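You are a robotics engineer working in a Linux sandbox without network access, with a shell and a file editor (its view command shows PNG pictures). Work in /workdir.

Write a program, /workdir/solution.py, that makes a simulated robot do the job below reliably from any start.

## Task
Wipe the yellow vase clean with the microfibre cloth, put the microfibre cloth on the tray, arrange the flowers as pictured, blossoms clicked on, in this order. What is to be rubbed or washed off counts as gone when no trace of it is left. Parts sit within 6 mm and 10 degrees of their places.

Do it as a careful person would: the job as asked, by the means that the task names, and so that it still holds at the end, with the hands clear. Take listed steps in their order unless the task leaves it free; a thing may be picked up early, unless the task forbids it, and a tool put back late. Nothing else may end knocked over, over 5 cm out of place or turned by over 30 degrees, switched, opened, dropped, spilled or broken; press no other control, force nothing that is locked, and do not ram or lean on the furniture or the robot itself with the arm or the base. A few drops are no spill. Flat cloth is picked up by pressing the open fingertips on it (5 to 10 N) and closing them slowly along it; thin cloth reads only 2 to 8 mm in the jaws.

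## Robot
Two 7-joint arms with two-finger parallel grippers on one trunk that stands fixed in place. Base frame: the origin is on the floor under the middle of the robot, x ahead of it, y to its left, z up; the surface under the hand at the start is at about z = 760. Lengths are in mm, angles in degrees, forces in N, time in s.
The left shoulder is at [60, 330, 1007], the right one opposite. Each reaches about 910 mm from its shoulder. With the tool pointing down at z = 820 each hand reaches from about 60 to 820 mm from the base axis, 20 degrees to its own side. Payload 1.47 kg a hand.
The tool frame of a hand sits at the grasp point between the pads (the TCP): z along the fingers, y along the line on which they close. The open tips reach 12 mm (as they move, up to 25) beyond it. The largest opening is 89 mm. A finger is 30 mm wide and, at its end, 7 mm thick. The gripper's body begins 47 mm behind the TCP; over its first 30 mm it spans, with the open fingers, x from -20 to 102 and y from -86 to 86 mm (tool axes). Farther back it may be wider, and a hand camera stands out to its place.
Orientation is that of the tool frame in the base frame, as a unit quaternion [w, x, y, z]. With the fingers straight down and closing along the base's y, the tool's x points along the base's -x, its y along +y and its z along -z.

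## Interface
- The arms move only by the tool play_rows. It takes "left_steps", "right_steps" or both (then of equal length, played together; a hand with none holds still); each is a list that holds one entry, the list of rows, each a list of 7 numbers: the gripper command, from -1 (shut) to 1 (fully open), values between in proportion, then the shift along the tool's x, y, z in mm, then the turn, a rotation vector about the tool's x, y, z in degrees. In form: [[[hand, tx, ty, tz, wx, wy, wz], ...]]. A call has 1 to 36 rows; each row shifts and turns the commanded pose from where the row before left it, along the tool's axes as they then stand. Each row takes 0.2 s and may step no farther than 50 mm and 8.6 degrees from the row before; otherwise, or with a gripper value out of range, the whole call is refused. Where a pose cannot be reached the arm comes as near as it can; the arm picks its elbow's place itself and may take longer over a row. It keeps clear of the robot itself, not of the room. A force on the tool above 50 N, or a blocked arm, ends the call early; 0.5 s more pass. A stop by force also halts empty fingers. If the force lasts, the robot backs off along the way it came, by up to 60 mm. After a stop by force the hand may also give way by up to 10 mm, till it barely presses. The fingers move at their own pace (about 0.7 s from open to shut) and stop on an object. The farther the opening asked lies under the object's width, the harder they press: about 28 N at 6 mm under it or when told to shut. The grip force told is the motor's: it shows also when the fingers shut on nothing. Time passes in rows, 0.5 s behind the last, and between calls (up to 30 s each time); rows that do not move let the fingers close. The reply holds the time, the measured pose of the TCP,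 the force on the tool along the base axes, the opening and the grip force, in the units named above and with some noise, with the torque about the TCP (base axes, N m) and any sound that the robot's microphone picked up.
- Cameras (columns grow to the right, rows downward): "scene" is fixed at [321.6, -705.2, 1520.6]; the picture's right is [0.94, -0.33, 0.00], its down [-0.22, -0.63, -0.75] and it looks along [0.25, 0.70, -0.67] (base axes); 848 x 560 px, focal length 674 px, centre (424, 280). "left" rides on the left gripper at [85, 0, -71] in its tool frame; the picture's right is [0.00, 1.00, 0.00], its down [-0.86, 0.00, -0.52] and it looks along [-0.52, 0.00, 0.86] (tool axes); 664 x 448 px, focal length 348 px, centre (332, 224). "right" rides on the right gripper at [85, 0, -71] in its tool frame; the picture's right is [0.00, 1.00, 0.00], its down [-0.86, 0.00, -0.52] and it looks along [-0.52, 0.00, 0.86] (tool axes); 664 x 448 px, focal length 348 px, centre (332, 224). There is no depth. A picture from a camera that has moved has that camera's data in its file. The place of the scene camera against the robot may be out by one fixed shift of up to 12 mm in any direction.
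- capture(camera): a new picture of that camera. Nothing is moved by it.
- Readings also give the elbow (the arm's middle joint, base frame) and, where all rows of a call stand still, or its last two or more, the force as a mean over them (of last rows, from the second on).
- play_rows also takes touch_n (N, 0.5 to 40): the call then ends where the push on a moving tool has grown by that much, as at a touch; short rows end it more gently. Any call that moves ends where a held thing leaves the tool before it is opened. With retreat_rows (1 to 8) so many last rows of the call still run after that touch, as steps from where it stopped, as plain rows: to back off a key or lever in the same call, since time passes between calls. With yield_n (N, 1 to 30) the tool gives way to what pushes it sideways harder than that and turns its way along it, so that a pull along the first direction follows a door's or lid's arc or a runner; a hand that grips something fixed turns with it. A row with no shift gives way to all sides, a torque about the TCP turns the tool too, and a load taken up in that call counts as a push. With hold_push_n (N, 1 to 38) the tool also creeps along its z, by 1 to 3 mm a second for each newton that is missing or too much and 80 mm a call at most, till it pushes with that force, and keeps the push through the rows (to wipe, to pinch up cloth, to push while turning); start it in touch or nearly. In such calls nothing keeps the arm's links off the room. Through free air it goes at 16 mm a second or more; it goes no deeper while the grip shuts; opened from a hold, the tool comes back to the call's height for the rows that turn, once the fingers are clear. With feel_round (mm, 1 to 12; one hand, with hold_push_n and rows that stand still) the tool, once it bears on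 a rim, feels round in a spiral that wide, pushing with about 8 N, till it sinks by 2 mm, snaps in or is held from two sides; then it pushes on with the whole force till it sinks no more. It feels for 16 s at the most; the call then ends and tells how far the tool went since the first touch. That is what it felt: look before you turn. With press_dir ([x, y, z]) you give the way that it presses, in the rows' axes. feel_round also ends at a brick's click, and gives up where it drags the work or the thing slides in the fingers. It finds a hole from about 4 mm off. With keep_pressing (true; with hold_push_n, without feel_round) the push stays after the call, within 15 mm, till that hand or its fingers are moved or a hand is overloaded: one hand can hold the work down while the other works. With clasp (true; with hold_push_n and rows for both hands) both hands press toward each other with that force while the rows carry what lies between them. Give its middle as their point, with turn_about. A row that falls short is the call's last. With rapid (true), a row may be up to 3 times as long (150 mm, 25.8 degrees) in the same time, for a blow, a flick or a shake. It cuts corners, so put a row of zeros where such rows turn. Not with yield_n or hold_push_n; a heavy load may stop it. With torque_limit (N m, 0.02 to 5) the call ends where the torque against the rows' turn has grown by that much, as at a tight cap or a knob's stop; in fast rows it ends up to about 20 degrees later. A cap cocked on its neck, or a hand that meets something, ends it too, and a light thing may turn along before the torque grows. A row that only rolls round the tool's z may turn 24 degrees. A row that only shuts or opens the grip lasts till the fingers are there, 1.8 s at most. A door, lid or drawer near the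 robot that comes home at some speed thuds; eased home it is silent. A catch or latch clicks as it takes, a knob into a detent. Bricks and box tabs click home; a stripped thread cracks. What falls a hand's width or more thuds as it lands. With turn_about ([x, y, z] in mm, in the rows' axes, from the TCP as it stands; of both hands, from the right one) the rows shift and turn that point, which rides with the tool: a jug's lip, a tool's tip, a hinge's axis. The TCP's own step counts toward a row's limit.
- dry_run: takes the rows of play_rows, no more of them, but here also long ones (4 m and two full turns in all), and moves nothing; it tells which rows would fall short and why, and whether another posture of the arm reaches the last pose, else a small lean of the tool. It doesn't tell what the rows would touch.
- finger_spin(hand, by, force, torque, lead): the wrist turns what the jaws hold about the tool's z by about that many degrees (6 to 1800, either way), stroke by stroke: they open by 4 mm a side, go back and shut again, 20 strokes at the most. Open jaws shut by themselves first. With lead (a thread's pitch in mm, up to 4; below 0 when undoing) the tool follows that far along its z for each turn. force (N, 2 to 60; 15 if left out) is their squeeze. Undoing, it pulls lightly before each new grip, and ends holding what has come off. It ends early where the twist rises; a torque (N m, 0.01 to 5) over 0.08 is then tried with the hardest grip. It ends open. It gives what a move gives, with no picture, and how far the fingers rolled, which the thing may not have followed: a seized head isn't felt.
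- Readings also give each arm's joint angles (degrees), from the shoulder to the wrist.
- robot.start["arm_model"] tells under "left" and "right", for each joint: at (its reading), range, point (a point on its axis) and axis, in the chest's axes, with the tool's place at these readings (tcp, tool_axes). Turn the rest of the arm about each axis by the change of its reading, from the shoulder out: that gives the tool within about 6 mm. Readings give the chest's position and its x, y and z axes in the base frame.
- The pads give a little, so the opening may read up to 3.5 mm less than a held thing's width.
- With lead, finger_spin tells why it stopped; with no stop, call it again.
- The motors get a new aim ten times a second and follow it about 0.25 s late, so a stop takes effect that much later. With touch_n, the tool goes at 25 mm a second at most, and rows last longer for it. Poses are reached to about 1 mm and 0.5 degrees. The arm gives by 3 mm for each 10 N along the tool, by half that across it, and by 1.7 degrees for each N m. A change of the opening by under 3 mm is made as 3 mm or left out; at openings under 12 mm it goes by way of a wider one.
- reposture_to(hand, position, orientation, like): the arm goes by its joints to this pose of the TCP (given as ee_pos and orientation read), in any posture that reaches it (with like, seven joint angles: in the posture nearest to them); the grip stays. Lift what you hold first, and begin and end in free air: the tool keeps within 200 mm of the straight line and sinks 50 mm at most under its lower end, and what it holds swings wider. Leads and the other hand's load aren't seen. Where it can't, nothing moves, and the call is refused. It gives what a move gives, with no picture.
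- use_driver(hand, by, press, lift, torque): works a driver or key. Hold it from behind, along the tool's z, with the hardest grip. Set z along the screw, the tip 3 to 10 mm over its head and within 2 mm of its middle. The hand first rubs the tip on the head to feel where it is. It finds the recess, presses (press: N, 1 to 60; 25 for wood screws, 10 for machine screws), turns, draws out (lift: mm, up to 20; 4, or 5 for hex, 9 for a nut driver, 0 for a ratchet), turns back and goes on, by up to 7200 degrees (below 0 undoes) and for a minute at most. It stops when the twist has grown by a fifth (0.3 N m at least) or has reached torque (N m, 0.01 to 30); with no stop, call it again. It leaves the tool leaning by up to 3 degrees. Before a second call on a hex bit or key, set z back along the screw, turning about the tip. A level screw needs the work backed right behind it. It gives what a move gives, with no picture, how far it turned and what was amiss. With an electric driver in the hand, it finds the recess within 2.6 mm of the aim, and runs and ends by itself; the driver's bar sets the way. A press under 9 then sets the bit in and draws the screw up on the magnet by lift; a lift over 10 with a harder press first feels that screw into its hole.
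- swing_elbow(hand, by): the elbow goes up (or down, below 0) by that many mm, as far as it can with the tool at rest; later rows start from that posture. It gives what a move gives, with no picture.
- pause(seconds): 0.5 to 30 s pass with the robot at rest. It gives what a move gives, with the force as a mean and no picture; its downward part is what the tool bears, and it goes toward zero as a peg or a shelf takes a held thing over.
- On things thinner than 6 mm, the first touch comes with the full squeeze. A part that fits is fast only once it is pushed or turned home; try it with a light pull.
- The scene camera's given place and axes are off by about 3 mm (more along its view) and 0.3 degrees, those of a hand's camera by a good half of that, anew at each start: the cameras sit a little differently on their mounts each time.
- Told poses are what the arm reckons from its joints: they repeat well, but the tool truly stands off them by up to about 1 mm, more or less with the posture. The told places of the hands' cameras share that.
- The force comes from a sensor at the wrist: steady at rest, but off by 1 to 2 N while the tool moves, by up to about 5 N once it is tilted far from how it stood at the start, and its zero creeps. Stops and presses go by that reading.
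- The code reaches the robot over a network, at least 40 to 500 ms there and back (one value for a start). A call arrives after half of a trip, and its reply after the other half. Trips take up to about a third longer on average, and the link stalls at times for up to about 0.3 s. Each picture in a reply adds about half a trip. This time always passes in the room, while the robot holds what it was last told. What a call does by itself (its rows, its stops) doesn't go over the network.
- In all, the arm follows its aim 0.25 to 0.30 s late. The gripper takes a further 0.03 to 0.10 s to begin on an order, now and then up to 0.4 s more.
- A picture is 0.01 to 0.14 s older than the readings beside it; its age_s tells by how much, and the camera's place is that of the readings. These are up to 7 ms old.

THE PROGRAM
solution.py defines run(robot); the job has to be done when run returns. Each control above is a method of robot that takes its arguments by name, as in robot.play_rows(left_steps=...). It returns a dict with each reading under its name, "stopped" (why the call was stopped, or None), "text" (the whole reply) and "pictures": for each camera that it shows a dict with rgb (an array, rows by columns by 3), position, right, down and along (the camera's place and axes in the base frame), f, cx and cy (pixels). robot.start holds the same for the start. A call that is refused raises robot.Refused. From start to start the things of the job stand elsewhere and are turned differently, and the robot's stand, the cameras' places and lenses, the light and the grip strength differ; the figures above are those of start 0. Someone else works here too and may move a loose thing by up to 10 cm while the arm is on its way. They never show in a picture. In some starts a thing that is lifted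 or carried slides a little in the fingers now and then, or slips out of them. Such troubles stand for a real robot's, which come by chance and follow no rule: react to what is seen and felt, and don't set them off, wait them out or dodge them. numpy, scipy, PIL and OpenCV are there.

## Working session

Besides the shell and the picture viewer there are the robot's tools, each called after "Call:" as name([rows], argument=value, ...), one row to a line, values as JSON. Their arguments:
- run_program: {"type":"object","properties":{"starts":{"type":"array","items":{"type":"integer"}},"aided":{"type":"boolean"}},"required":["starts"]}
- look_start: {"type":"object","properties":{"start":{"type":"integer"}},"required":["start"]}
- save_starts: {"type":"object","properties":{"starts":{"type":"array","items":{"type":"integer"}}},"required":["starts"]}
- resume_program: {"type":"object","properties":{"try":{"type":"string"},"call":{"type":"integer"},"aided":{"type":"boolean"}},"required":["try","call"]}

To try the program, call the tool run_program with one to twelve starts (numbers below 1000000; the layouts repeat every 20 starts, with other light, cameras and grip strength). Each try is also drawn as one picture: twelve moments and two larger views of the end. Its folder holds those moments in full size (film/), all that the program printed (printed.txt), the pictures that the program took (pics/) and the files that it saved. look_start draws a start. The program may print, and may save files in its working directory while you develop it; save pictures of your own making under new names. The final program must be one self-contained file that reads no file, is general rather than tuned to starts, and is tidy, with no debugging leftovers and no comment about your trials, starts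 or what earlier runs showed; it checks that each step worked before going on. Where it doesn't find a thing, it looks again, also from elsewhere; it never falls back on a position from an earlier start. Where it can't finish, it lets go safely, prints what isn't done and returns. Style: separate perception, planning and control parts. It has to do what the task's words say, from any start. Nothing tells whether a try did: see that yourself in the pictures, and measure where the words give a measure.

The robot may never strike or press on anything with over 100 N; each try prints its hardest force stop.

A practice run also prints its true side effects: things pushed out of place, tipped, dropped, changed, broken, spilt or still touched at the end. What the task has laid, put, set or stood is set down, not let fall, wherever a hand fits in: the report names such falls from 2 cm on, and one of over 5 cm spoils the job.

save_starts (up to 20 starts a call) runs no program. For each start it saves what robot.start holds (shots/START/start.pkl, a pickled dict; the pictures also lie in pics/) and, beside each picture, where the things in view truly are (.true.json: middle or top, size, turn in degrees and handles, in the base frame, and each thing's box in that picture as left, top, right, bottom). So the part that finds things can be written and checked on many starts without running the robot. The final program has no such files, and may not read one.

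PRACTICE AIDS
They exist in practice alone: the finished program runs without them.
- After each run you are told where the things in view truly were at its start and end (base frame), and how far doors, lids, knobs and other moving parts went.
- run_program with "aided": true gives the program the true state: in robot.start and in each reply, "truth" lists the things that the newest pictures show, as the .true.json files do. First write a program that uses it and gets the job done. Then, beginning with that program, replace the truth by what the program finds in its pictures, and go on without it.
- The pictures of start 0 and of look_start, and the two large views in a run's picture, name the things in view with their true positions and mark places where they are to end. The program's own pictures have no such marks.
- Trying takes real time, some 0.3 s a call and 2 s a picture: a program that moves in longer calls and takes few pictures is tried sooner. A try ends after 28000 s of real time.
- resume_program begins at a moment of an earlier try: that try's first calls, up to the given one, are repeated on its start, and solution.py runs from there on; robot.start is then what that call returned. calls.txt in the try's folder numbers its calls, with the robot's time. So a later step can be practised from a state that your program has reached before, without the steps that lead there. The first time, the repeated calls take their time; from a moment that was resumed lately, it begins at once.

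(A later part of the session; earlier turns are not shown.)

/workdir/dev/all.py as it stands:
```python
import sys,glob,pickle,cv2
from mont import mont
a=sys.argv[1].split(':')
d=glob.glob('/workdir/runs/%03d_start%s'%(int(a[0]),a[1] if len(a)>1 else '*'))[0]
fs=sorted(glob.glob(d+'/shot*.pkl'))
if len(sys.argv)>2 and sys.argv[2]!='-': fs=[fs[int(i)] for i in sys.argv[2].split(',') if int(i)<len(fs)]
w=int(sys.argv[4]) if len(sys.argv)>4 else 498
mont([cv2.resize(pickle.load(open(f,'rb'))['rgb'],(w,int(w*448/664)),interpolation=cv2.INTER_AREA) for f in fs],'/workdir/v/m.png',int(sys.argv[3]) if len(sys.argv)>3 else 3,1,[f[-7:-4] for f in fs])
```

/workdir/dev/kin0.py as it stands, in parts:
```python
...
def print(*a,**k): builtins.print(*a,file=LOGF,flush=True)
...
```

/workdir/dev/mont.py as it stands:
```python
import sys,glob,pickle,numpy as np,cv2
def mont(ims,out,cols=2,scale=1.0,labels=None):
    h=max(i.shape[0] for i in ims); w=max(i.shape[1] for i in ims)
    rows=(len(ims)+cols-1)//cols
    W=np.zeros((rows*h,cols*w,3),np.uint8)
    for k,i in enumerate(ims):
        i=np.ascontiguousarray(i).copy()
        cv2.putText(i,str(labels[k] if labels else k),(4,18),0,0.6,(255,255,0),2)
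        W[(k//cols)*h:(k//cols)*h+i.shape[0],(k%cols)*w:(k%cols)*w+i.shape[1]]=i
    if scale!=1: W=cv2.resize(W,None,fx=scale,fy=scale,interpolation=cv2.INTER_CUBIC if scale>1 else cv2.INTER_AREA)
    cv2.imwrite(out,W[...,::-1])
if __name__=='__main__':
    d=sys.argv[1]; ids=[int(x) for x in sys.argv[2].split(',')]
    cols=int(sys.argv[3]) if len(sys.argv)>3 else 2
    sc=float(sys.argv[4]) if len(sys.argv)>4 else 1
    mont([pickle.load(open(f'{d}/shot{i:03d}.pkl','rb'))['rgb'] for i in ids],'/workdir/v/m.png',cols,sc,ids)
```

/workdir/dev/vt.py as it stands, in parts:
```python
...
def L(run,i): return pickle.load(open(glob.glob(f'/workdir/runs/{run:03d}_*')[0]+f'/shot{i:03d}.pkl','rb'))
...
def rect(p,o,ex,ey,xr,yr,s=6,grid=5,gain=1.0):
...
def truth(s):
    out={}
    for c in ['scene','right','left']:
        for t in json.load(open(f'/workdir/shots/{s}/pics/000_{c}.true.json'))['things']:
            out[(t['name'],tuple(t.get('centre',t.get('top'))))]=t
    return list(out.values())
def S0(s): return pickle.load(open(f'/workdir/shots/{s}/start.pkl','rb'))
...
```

```bash
cd /workdir/dev; cut -c1-200 ../runs/013*/log.txt; python3 all.py 13 - 4 498
```

```text
left jump [ 450.  330. 1100.] err 0.6 like [  0. -17.   0. 112.   0.  84.   0.] e 0.0 got [2.6, -16.8, -2.2, 112.4, -0.5, 84.4, 0.8] t 3.6 real 4.5 None
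right [ 389. -175. 1158.] [ 57. -31. -28. 113.  -2.  85. -55.] [54.8, -30.4, -26.7, 113.3, -0.7, 84.7, -56.5] 6.1
right [ 410.  -66. 1238.] [ 42. -18. -15. 100.  24.  81.  28.] [41.6, -18.4, -14.9, 100.1, 23.6, 80.5, 28.3] 8.7
right [ 450.   28. 1311.] [ 26.  -6.  -2.  87.  49.  76. 112.] [29.3, -5.7, -4.6, 86.7, 48.5, 76.0, 112.4] 11.2
left jump [ 450.  330. 1100.] err 0.7 like [ -0. -17.   0. 112.   0.  84.  90.] e 0.0 got [-0.5, -16.8, 0.3, 112.4, 0.1, 84.4, 90.1] t 14.2 real 3.4 None
left jump [ 450.  330. 1100.] err 0.5 like [  0. -17.  -0. 112.  -0.  84. -90.] e 0.0 got [2.9, -16.8, -2.5, 112.3, -0.6, 84.4, -89.4] t 18.8 real 5.2 None
right [ 450.  165. 1220.] [ 40.   5.   1.  90.  48.  55. 113.] [36.7, 4.6, 4.6, 90.5, 48.0, 54.3, 113.0] 21.0
left grip 0.997750281214848 89.0 0.0
left grip 0.2373453318335208 54.7 0.0
left grip -0.3250843644544432 30.1 0.0
left grip -0.7300337457817774 12.2 0.1
left grip -1.0 0.0 22.5
left jump [ 450.  330. 1100.] err 0.6 like [  0. -17.   0. 112.   0.  84.   0.] e 0.0 got [-2.7, -16.8, 2.2, 112.3, 0.7, 84.5, -0.7] t 30.7 real 3.7 None
right [ 435.   33. 1252.] [ 28. -11.  -1. 101.  49.  67. 108.] [29.4, -11.5, -1.7, 101.5, 48.7, 67.2, 108.3] 32.9
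right [ 382.  -80. 1269.] [ 20. -28.  -6. 112.  50.  81. 104.] [18.8, -27.5, -5.7, 112.2, 50.0, 81.1, 103.2] 34.9
right [ 300. -159. 1269.] [ 11. -44. -12. 123.  51.  94.  99.] [10.6, -43.4, -11.5, 123.2, 51.1, 94.3, 98.6] 36.8
left jump [560. 330. 900.] err 0.5 like [ -0.  -2.   0. 145.  -0.   7.   0.] e 0.0 got [-2.3, -2.0, 2.4, 144.7, 1.3, 7.4, -1.1] t 39.4 real 3.4 None
```

View /workdir/v/m.png

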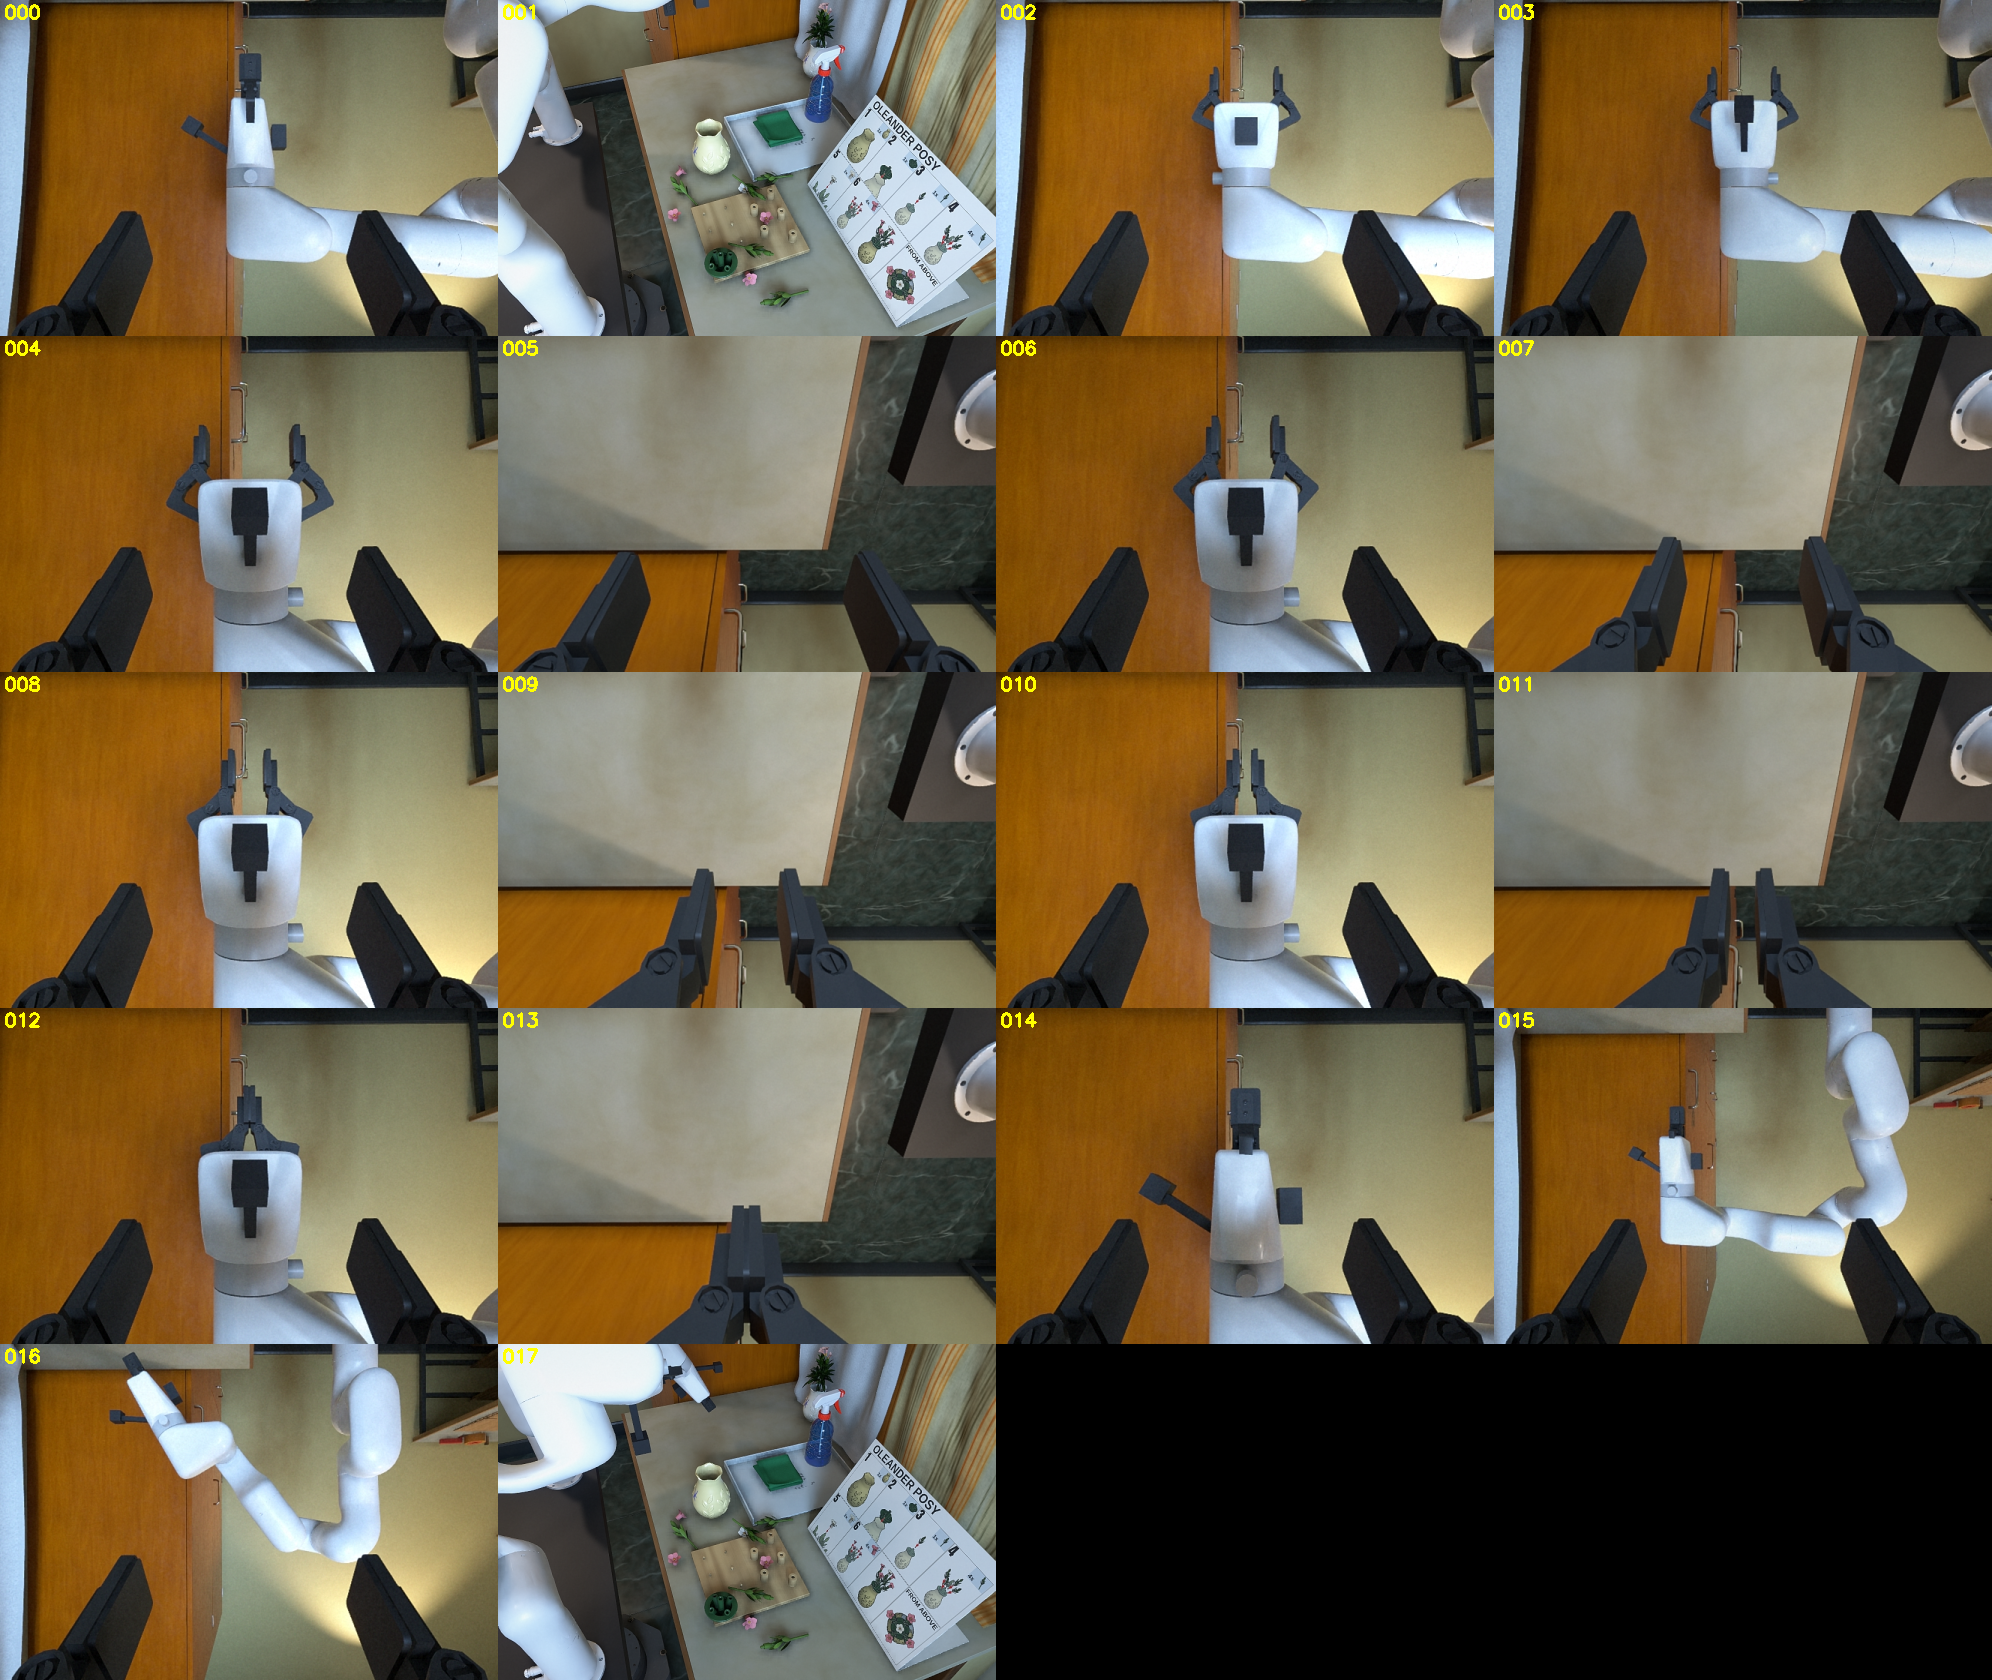

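```bash
cd /workdir/dev; cat > t3.py <<'E'
from vt import *
from scipy.spatial.transform import Rotation as Rot
def q2R(q): return Rot.from_quat([q[1],q[2],q[3],q[0]]).as_matrix()
ims=[]
for i,ax in [(14,0),(4,1),(6,1),(8,1),(10,1),(12,1)]:
    p=L(13,i); a=p['arm']; o=np.array(a['left_ee_pos']); R=q2R(a['left_orientation'])
    ims.append(rect(p,o,R[:,ax],R[:,2],(-110,120),(-190,40),s=2.8,grid=10,gain=1.5))
mont(ims,'/workdir/v/m.png',3)
E
python3 t3.py
```

```text
(no output)
```

View /workdir/v/m.png

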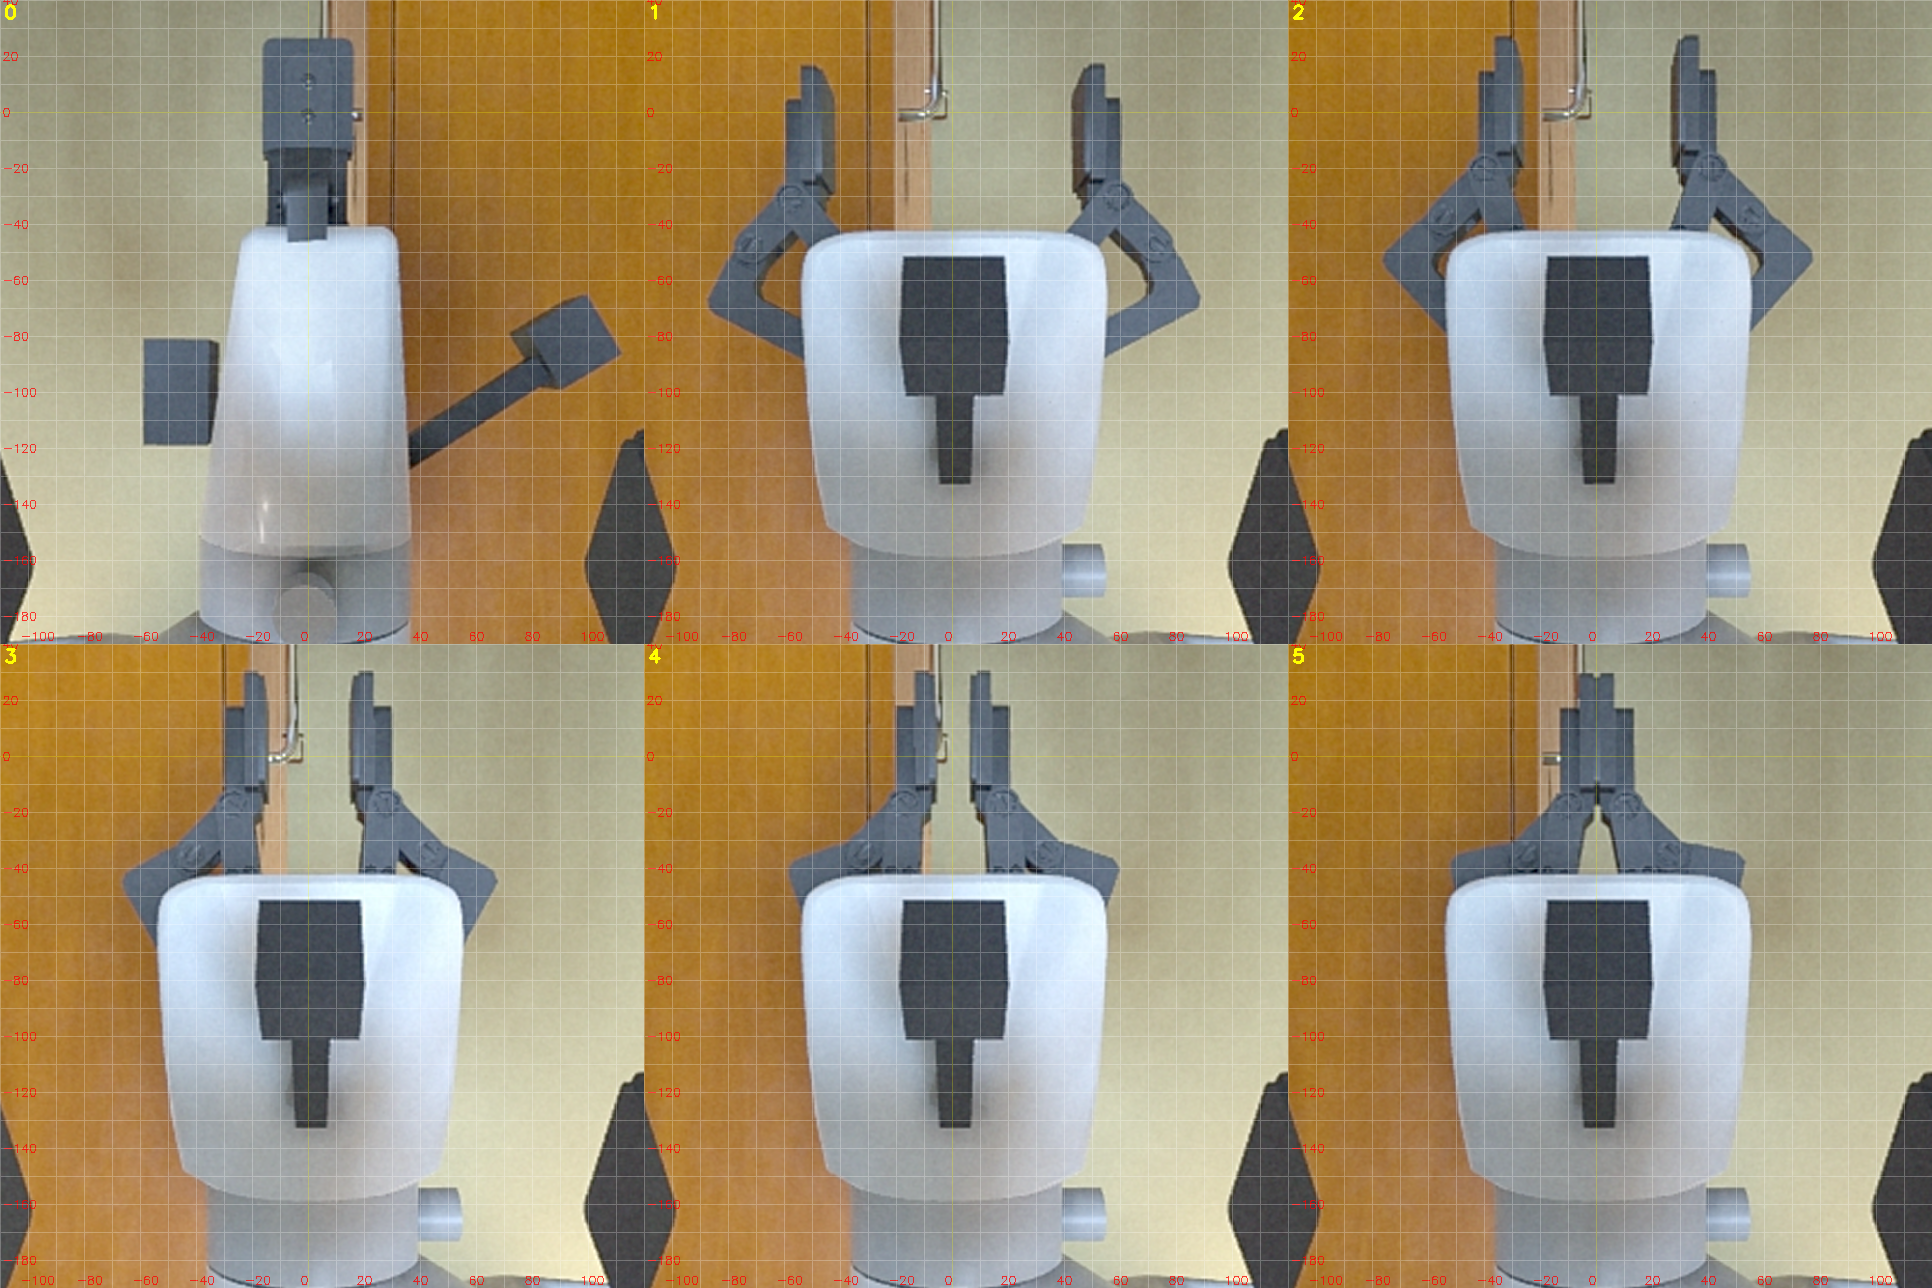

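```bash
mkdir -p /workdir/src; cd /workdir/src; cat > a_head.py <<'E'
"""Wipe the yellow vase, put the cloth on the tray and build the oleander posy.

The file has four parts: the shapes of the things and of the robot, perception
(pictures to poses), planning (poses to joint angles and paths) and control
(moves, skills and the job). Lengths are in mm, angles in degrees, forces in N.
A pose is a 4 x 4 matrix in the base frame; most functions take stacks of them.
"""
import itertools
import math
from dataclasses import dataclass, field

import cv2
import numpy as np
from scipy import ndimage
from scipy.optimize import least_squares
from scipy.spatial.transform import Rotation


class Trouble(Exception):
    """A step did not work out; the caller may look again and retry."""


# =============================================================================
# Geometry
# =============================================================================
X, Y, Z = np.eye(3)


def norm(v):
    return np.linalg.norm(v, axis=-1)


def unit(v):
    v = np.asarray(v, float)
    return v / np.maximum(norm(v), 1e-9)[..., None]


def dot(a, b):
    return np.sum(np.multiply(a, b), axis=-1)


def heading(azimuth, elevation=0.0):
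    """Unit vectors with the given azimuth and elevation."""
    a, e = np.broadcast_arrays(np.radians(azimuth), np.radians(elevation))
    return np.stack([np.cos(a) * np.cos(e), np.sin(a) * np.cos(e), np.sin(e)], -1)


def azimuth_of(v):
    return np.degrees(np.arctan2(v[..., 1], v[..., 0]))


def angle_between(a, b):
    return np.degrees(np.arccos(np.clip(dot(unit(a), unit(b)), -1, 1)))


def wrap(angle, period=360.0):
    return (angle + period / 2) % period - period / 2


def pose(position=(0, 0, 0), axes=np.eye(3)):
    position, axes = np.asarray(position, float), np.asarray(axes, float)
    out = np.zeros(np.broadcast_shapes(position.shape[:-1], axes.shape[:-2]) + (4, 4))
    out[..., :3, :3], out[..., :3, 3], out[..., 3, 3] = axes, position, 1.0
    return out


def turn(axis, angle):
    """Poses turned about an axis through the origin."""
    vector = np.radians(np.asarray(angle, float))[..., None] * unit(axis)
    axes = Rotation.from_rotvec(vector.reshape(-1, 3)).as_matrix()
    return pose(axes=axes.reshape(vector.shape[:-1] + (3, 3)))


def frame(position, z, x=None):
    """Poses with the given z axis and with x as near as can be to the given one."""
    z = unit(z)
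    if x is None:
        x = np.where(np.abs(z[..., 2:]) > 0.8, X, Z)
    y = unit(np.cross(z, x))
    return pose(position, np.stack(np.broadcast_arrays(np.cross(y, z), y, z), -1))


def origin(t):
    return t[..., :3, 3]


def axis_of(t, index=2):
    return t[..., :3, index]


def inverse(t):
    axes = np.swapaxes(t[..., :3, :3], -1, -2)
    return pose(-np.einsum("...ij,...j->...i", axes, origin(t)), axes)


def carry(t, points):
    """Points given in the frames t, in the base frame."""
    points = np.asarray(points, float)
    if points.ndim == 1:
        return t[..., :3, :3] @ points + origin(t)
    return points @ np.swapaxes(t[..., :3, :3], -1, -2) + origin(t)[..., None, :]


def shifted(t, offset):
    """The poses moved by an offset along the base axes."""
    return pose(offset) @ t


def backed(t, distance):
    """Tool poses drawn back along their fingers."""
    return t @ pose(-np.multiply.outer(distance, Z))


def turn_between(a, b):
    """Rotation vector from pose a to pose b, in a's axes."""
    return Rotation.from_matrix(a[:3, :3].T @ b[:3, :3]).as_rotvec(degrees=True)


def blend(a, b, count):
    """Poses in equal steps along the straight way from a to b, both included."""
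    share = np.linspace(0, 1, count + 1)[:, None]
    axes = a[:3, :3] @ Rotation.from_rotvec(share * turn_between(a, b), degrees=True).as_matrix()
    return pose(origin(a) + share * (origin(b) - origin(a)), axes)


def grid(*values):
    """All combinations of the values, as one flat array for each of them."""
    return [g.ravel().astype(float) for g in np.meshgrid(*values, indexing="ij")]


def ring(radius, height, count=16):
    return radius * heading(np.arange(count) * 360.0 / count) + height * Z


E
cat > b_shapes.py <<'E'
# =============================================================================
# Shapes of the things and of the hand
# =============================================================================
TABLE_Z = 760.0

VASE_HEIGHTS = (0, 10, 25, 45, 60, 75, 90, 105, 120, 130, 144)
VASE_RADII = (28, 38, 47, 51.5, 50, 46, 40, 34, 31, 31.5, 36)
VASE_RIM_WIDTH = 71.0

HOLDER_SEAT = 122.0          # height of the seated holder's underside in the vase
HOLDER_TUBE_WIDTH = 13.0
# Mouths of the five tubes in the holder's frame, the middle one first; z points out.
HOLDER_MOUTHS = frame(
    np.vstack([56.0 * Z, ring(25.5, 33.7, 4)]),
    np.vstack([Z, heading(np.arange(4) * 90.0, 70.0)]))

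# A sprig's frame sits at the end of its stem, with z toward the peg.
SPRIG_LENGTH = 118.0
SPRIG_SINKS = 30.0
BUD_TOP, BUD_WIDTH = 111.0, 11.0

# A blossom's frame sits at the mouth of its tube, with z toward the petals and x to a petal's tip.
PETAL_HEIGHT, PETAL_REACH = 21.5, 17.3
PEG_SINKS = 7.0

STAND_SIZE = np.array([240.0, 220.0, 12.0])
STAND_SOCKETS = ((88, 70), (88, 0), (88, -70), (32, 30), (32, -30))
STAND_PEGS = ((-30, 78), (-30, 25), (-30, -28), (-85, 78), (-85, 25))
SOCKET_HEIGHT = 40.0
TRAY_SIZE = np.array([355.0, 262.0, 5.0])
LEAFLET_SIZE, LEAFLET_LEAN = (420.0, 297.0), 30.0

FULL_OPENING = 88.8
CAMERA_IN_TOOL = pose([85.0, 0.0, -71.0], np.array(
    [[0, 1, 0], [-0.8552, 0, -0.5183], [-0.5183, 0, 0.8552]]).T)


def finger_reach(opening):
    """How far the fingertips stand beyond the TCP."""
    return float(np.interp(opening, (0, 12, 30, 55, 72, 89), (24, 25, 24.5, 22, 18.5, 12)))


def hand_balls(opening):
    """Balls (x, y, z, radius) that fill the hand, in the tool frame; the fingers come first."""
    half, tip = opening / 2, finger_reach(opening)
    knuckle = np.array([0, np.interp(opening, (0, 30, 55, 89), (43, 56, 66, 76)),
                        np.interp(opening, (0, 30, 55, 89), (-45, -47, -53, -66)), 13])
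    hinge = np.array([0, half + 11, tip - 44, 13])
    finger = [(x, half + 3.3, tip - z, 3.3) for x in (-12.3, -6, 0, 6, 12.3) for z in (3.3, 9)]
    finger += [(x, half + 6.3, tip - z, 6.5) for x in (-9.3, 0, 9.3) for z in (18, 27, 36)]
    finger += [hinge + (x, 0, 0, -3) for x in (-7, 7)] + [(hinge + knuckle) / 2, knuckle]
    body = [(3, y, z, r) for y in (-27, 0, 27) for z, r in ((-68, 33), (-100, 37), (-130, 39))]
    camera = [(92, 0, -82, 27), (65, 0, -105, 15), (-46, 0, -92, 24), (-46, 0, -110, 24)]
    wrist = [(0, 0, -165, 50), (0, 45, -165, 20), (0, 0, -210, 55), (0, 0, -250, 58)]
    finger = np.array(finger, float)
    return np.vstack([finger, finger * (1, -1, 1, 1), body, camera, wrist])


def vase_radius(height):
    return np.interp(height, VASE_HEIGHTS, VASE_RADII)


E
cat > d_plan.py <<'E'
# =============================================================================
# Planning: kinematics, clearance and paths
# =============================================================================
class Kinematics:
    """Forward and inverse kinematics of one arm, for many poses at once."""

    LEVER = 300.0  # weighs turns against shifts

    def __init__(self, start, side):
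        model, chest = start["arm_model"][side], np.array(start["chest position"], float)
        self.rest = np.array(model["at"], float)
        self.limits = np.array(model["range"], float) + (6, -6)
        self.limits[3] = (20, 166)
        self.points = np.array(model["point"], float) + chest
        self.axes = unit(model["axis"])
        tool_axes = Rotation.from_matrix(np.array(model["tool_axes"], float).T).as_matrix()
        self.tool = pose(np.array(model["tcp"], float) + chest, tool_axes)
        self.skew = np.array([np.cross(np.eye(3), a) for a in self.axes])

    def forward(self, joints):
        """Tool poses, and a point on each joint's axis with that axis."""
        angles = np.radians(np.atleast_2d(joints) - self.rest)[..., None, None]
        count = len(angles)
        rotation, shift = np.tile(np.eye(3), (count, 1, 1)), np.zeros((count, 3))
        points, axes = np.empty((count, 7, 3)), np.empty((count, 7, 3))
        for i, skew in enumerate(self.skew):
            points[:, i], axes[:, i] = rotation @ self.points[i] + shift, rotation @ self.axes[i]
            rotation = rotation @ (np.eye(3) + np.sin(angles[:, i]) * skew
                                   + (1 - np.cos(angles[:, i])) * (skew @ skew))
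            shift = points[:, i] - rotation @ self.points[i]
        return pose(shift, rotation) @ self.tool, points, axes

    def _error(self, joints, goals):
        tool, points, axes = self.forward(joints)
        rotation = goals[..., :3, :3] @ tool[:, :3, :3].transpose(0, 2, 1)
        error = np.hstack([(origin(goals) - origin(tool)) / self.LEVER,
                           Rotation.from_matrix(rotation, assume_valid=True).as_rotvec()])
        levers = np.cross(axes, origin(tool)[:, None] - points) / self.LEVER
        return error, np.concatenate([levers, axes], 2).transpose(0, 2, 1)

    def follow(self, joints, goals, rounds=5, relax=0):
        """Joint angles near the given ones that reach the goals, and whether they do.

        During the first `relax` rounds the elbow and wrist also drift to an easy posture.
        """
        joints = np.array(np.atleast_2d(joints), float)
        for i in range(rounds):
            error, jacobian = self._error(joints, goals)
            wish = np.radians(joints) * (0, 0, -0.4, 0, -0.2, 0, 0) * (i < relax)
            square = jacobian @ jacobian.transpose(0, 2, 1) + 4e-4 * np.eye(6)
            rest = error[..., None] - jacobian @ wish[..., None]
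            step = np.degrees((jacobian.transpose(0, 2, 1) @ np.linalg.solve(square, rest))[..., 0] + wish)
            joints += step * np.minimum(1, 30 / np.maximum(np.abs(step).max(1), 1e-9))[:, None]
            if relax:
                joints[:, 6] = wrap(joints[:, 6])
            joints[:, :6] = np.clip(joints[:, :6], self.limits[:6, 0], self.limits[:6, 1])
        reached = norm(self._error(joints, goals)[0]) * self.LEVER < 1.0
        return joints, reached & (np.abs(joints[:, 6]) < self.limits[6, 1])

    def solve(self, goals):
        """Elbow-up joint angles for the goals, and whether they reach them."""
        wrist = carry(goals, -250.0 * Z) - self.points[0]
        joints = np.tile([0.0, -5.0, 0.0, 110.0, 0.0, 65.0, 0.0], (len(goals), 1))
        joints[:, 0] = azimuth_of(wrist) * np.sign(self.axes[0, 2])
        tool, _, axes = self.forward(joints)
        x_now, x_goal = axis_of(tool, 0), axis_of(goals, 0)
        joints[:, 6] = np.degrees(np.arctan2(dot(np.cross(x_now, x_goal), axes[:, 6]), dot(x_now, x_goal)))
        return self.follow(joints, goals, rounds=18, relax=12)

    def strain(self, joints):
        """How awkward the postures are: 0 is easy, 1 is near some limit."""
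        size = np.abs(joints)
        terms = [(size[:, 2] / 70) ** 2, (size[:, 4] / 110) ** 2, (size[:, 6] / 170) ** 8,
                 np.clip((55 - joints[:, 3]) / 35, 0, 1) ** 2, np.clip((joints[:, 3] - 150) / 16, 0, 1) ** 2,
                 np.clip(1 - size[:, 5] / 20, 0, 1) * (0.2 + size[:, 4] / 60)]
        return np.sum(terms, axis=0)

    def balls(self, joints, hand):
        """Centres and radii of balls that fill the hand (given in the tool frame) and the arm."""
        tool, points, axes = self.forward(joints)
        shoulder, elbow, wrist = points[:, 0], points[:, 3], points[:, 4]
        forearm = axes[:, 4] * np.sign(dot(axes[:, 4], elbow - wrist))[:, None]
        links = [wrist + d * forearm for d in (0, 70, 140, 210, 280)]
        links += [elbow + share * (shoulder - elbow) for share in (0, 0.33, 0.66, 1)]
        radii = (72, 62, 62, 62, 66, 95, 85, 85, 105)
        centres = np.concatenate([carry(tool, hand[:, :3]), np.stack(links, 1)], 1)
        return centres, np.concatenate([hand[:, 3], radii])


class Obstacles:
    """The table top with rods (two ends, radius) and boxes (pose, half sizes) on it."""

    def __init__(self, rods=(), boxes=(), floor=TABLE_Z):
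        self.rods, self.boxes, self.floor = list(rods), list(boxes), floor

    def __add__(self, other):
        return Obstacles(self.rods + other.rods, self.boxes + other.boxes, max(self.floor, other.floor))

    def distance(self, points):
        """Distance of each point from the nearest surface."""
        flat = points.reshape(-1, 3).astype(np.float32)
        nearest = flat[:, 2] - self.floor
        if self.rods:
            starts, ends, radii = (np.array(v, np.float32) for v in zip(*self.rods))
            spans = ends - starts
            lengths = np.maximum(dot(spans, spans), 1e-6)
            centre = flat.mean(0)
            starts = starts - centre
            for i in range(0, len(flat), 8000):
                part = flat[i:i + 8000] - centre
                along = part @ spans.T - dot(starts, spans)
                share = np.clip(along / lengths, 0, 1)
                square = (dot(part, part)[:, None] - 2 * part @ starts.T + dot(starts, starts)
                          - share * (2 * along - share * lengths))
                gaps = np.sqrt(np.maximum(square, 0)) - radii
                nearest[i:i + 8000] = np.minimum(nearest[i:i + 8000], gaps.min(1))
        for place, half in self.boxes:
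            excess = np.abs(carry(inverse(place), flat)) - half
            nearest = np.minimum(nearest, norm(np.maximum(excess, 0)) + np.minimum(excess.max(1), 0))
        return nearest.reshape(points.shape[:-1])

    def clearance(self, centres, radii):
        """The least gap around each set of balls."""
        return (self.distance(centres) - radii).min(-1)


def ball_obstacles(centres, radii):
    return Obstacles([(c, c, r) for c, r in zip(centres, radii)])


E
cat > /workdir/dev/t4.py <<'E'
import sys,time; sys.path.insert(0,'/workdir/dev')
exec(open('/workdir/src/a_head.py').read()+open('/workdir/src/b_shapes.py').read()+open('/workdir/src/d_plan.py').read())
from vt import truth,S0
import scipy; print(scipy.__version__)
K={s:Kinematics(S0(0),s) for s in('left','right')}
for s in range(20):
    V=[t for t in truth(s) if t['name']=='yellow vase']
    if not V: print(s,'no vase'); continue
    V=np.array(V[0]['centre'],float); V[2]=882
    H=pose(V)@turn(Z,45); out=[]
    t0=time.time()
    for side in K:
        row=[]
        for m in HOLDER_MOUTHS:
            al,az=grid([0,10,20,30,40],np.arange(0,360,15))
            g=pose((0,0,88+21))@turn(Z,az)@turn(Y,al)@turn(X,180)@pose((0,0,-14))
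            T=H@m@g
            q,ok=K[side].solve(T); q2,ok2=K[side].follow(q,shifted(T,25*axis_of(H@m)))
            st=K[side].strain(q2); ok&=ok2&(st<1.0)
            row.append(''.join('%d'%min(9,ok[al==a].sum()) for a in np.unique(al)))
        out.append(side[0]+' '+' '.join(row))
    print(s,V[:2],' | '.join(out),'%.2f'%(time.time()-t0))
print(axis_of(g[-24]),axis_of(g[-24],0))
E
cd /workdir/dev; python3 t4.py
```

```text
1.16.1Traceback (most recent call last):
  File "/workdir/dev/t4.py", line 18, in <module>
    q,ok=K[side].solve(T); q2,ok2=K[side].follow(q,shifted(T,25*axis_of(H@m)))
         ~~~~~~~~~~~~~^^^
  File "<string>", line 264, in solve
  File "<string>", line 244, in follow
  File "<string>", line 233, in _error
  File "scipy/spatial/transform/_rotation.pyx", line 1014, in scipy.spatial.transform._rotation.Rotation.from_matrix
TypeError: from_matrix() got an unexpected keyword argument 'assume_valid'
```

```bash
cd /workdir/src; python3 - <<'E'
s=open('d_plan.py').read()
s=s.replace("""        rotation = goals[..., :3, :3] @ tool[:, :3, :3].transpose(0, 2, 1)
        error = np.hstack([(origin(goals) - origin(tool)) / self.LEVER,
                           Rotation.from_matrix(rotation, assume_valid=True).as_rotvec()])
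""","""        r = goals[..., :3, :3] @ tool[:, :3, :3].transpose(0, 2, 1)
        sine = (r[:, (2, 0, 1), (1, 2, 0)] - r[:, (1, 2, 0), (2, 0, 1)]) / 2
        angle = np.arctan2(norm(sine), (np.trace(r, axis1=1, axis2=2) - 1) / 2)
        error = np.hstack([(origin(goals) - origin(tool)) / self.LEVER, unit(sine) * angle[:, None]])
""")
open('d_plan.py','w').write(s)
E
cd ../dev; python3 t4.py
```

```text
1.16.1
0 [543.  91.] l 99999 99999 99999 99999 00899 | r 09999 00005 99999 99999 09999 0.14
1 [541. 154.] l 99999 99999 99999 99999 08999 | r 04889 00000 03899 99999 03899 0.14
2 [432. 212.] l 99999 99999 99999 99999 99999 | r 08999 00003 00789 99999 99999 0.14
3 [469.   7.] l 99999 99999 99999 99999 04899 | r 99999 00899 99999 99999 99999 0.14
4 [365.  13.] l 99999 99999 99999 99999 99999 | r 99999 99999 99999 99999 99999 0.14
5 [488. 224.] l 99999 99999 99999 99999 99999 | r 00699 00000 00478 99999 04799 0.14
6 [496.  46.] l 99999 99999 99999 99999 04899 | r 99999 00068 99999 99999 99999 0.14
7 [430. 121.] l 99999 99999 99999 99999 99999 | r 99999 00068 99999 99999 99999 0.14
8 [375. 127.] l 99999 99999 99999 99999 99999 | r 99999 00479 99999 99999 99999 0.14
9 [382. 163.] l 99999 99999 99999 99999 99999 | r 99999 00068 99999 99999 99999 0.15
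10 [502. 141.] l 99999 99999 99999 99999 99999 | r 09999 00004 09999 99999 99999 0.14
11 [538. 211.] l 99999 99999 99999 99999 99999 | r 00478 00000 00377 99999 00588 0.14
12 [554.   5.] l 99999 99999 99999 99999 00057 | r 99999 00047 99999 99999 99999 0.14
13 [475.  91.] l 99999 99999 99999 99999 99999 | r 99999 00068 99999 99999 99999 0.15
14 [430.  84.] l 99999 99999 99999 99999 99999 | r 99999 00589 99999 99999 99999 0.15
15 [383. -27.] l 99999 99999 99999 99999 99999 | r 99999 99999 99999 99999 99999 0.15
16 [433. 135.] l 99999 99999 99999 99999 99999 | r 99999 00057 99999 99999 99999 0.15
17 [382.  59.] l 99999 99999 99999 99999 99999 | r 99999 07999 99999 99999 99999 0.15
18 [436.  50.] l 99999 99999 99999 99999 99999 | r 99999 00899 99999 99999 99999 0.15
19 [427. 227.] l 99999 99999 99999 99999 99999 | r 07999 00003 00589 99999 99999 0.14
[-6.42787610e-01 -1.22464680e-16 -7.66044443e-01] [ 0.76604444  0.         -0.64278761]
```

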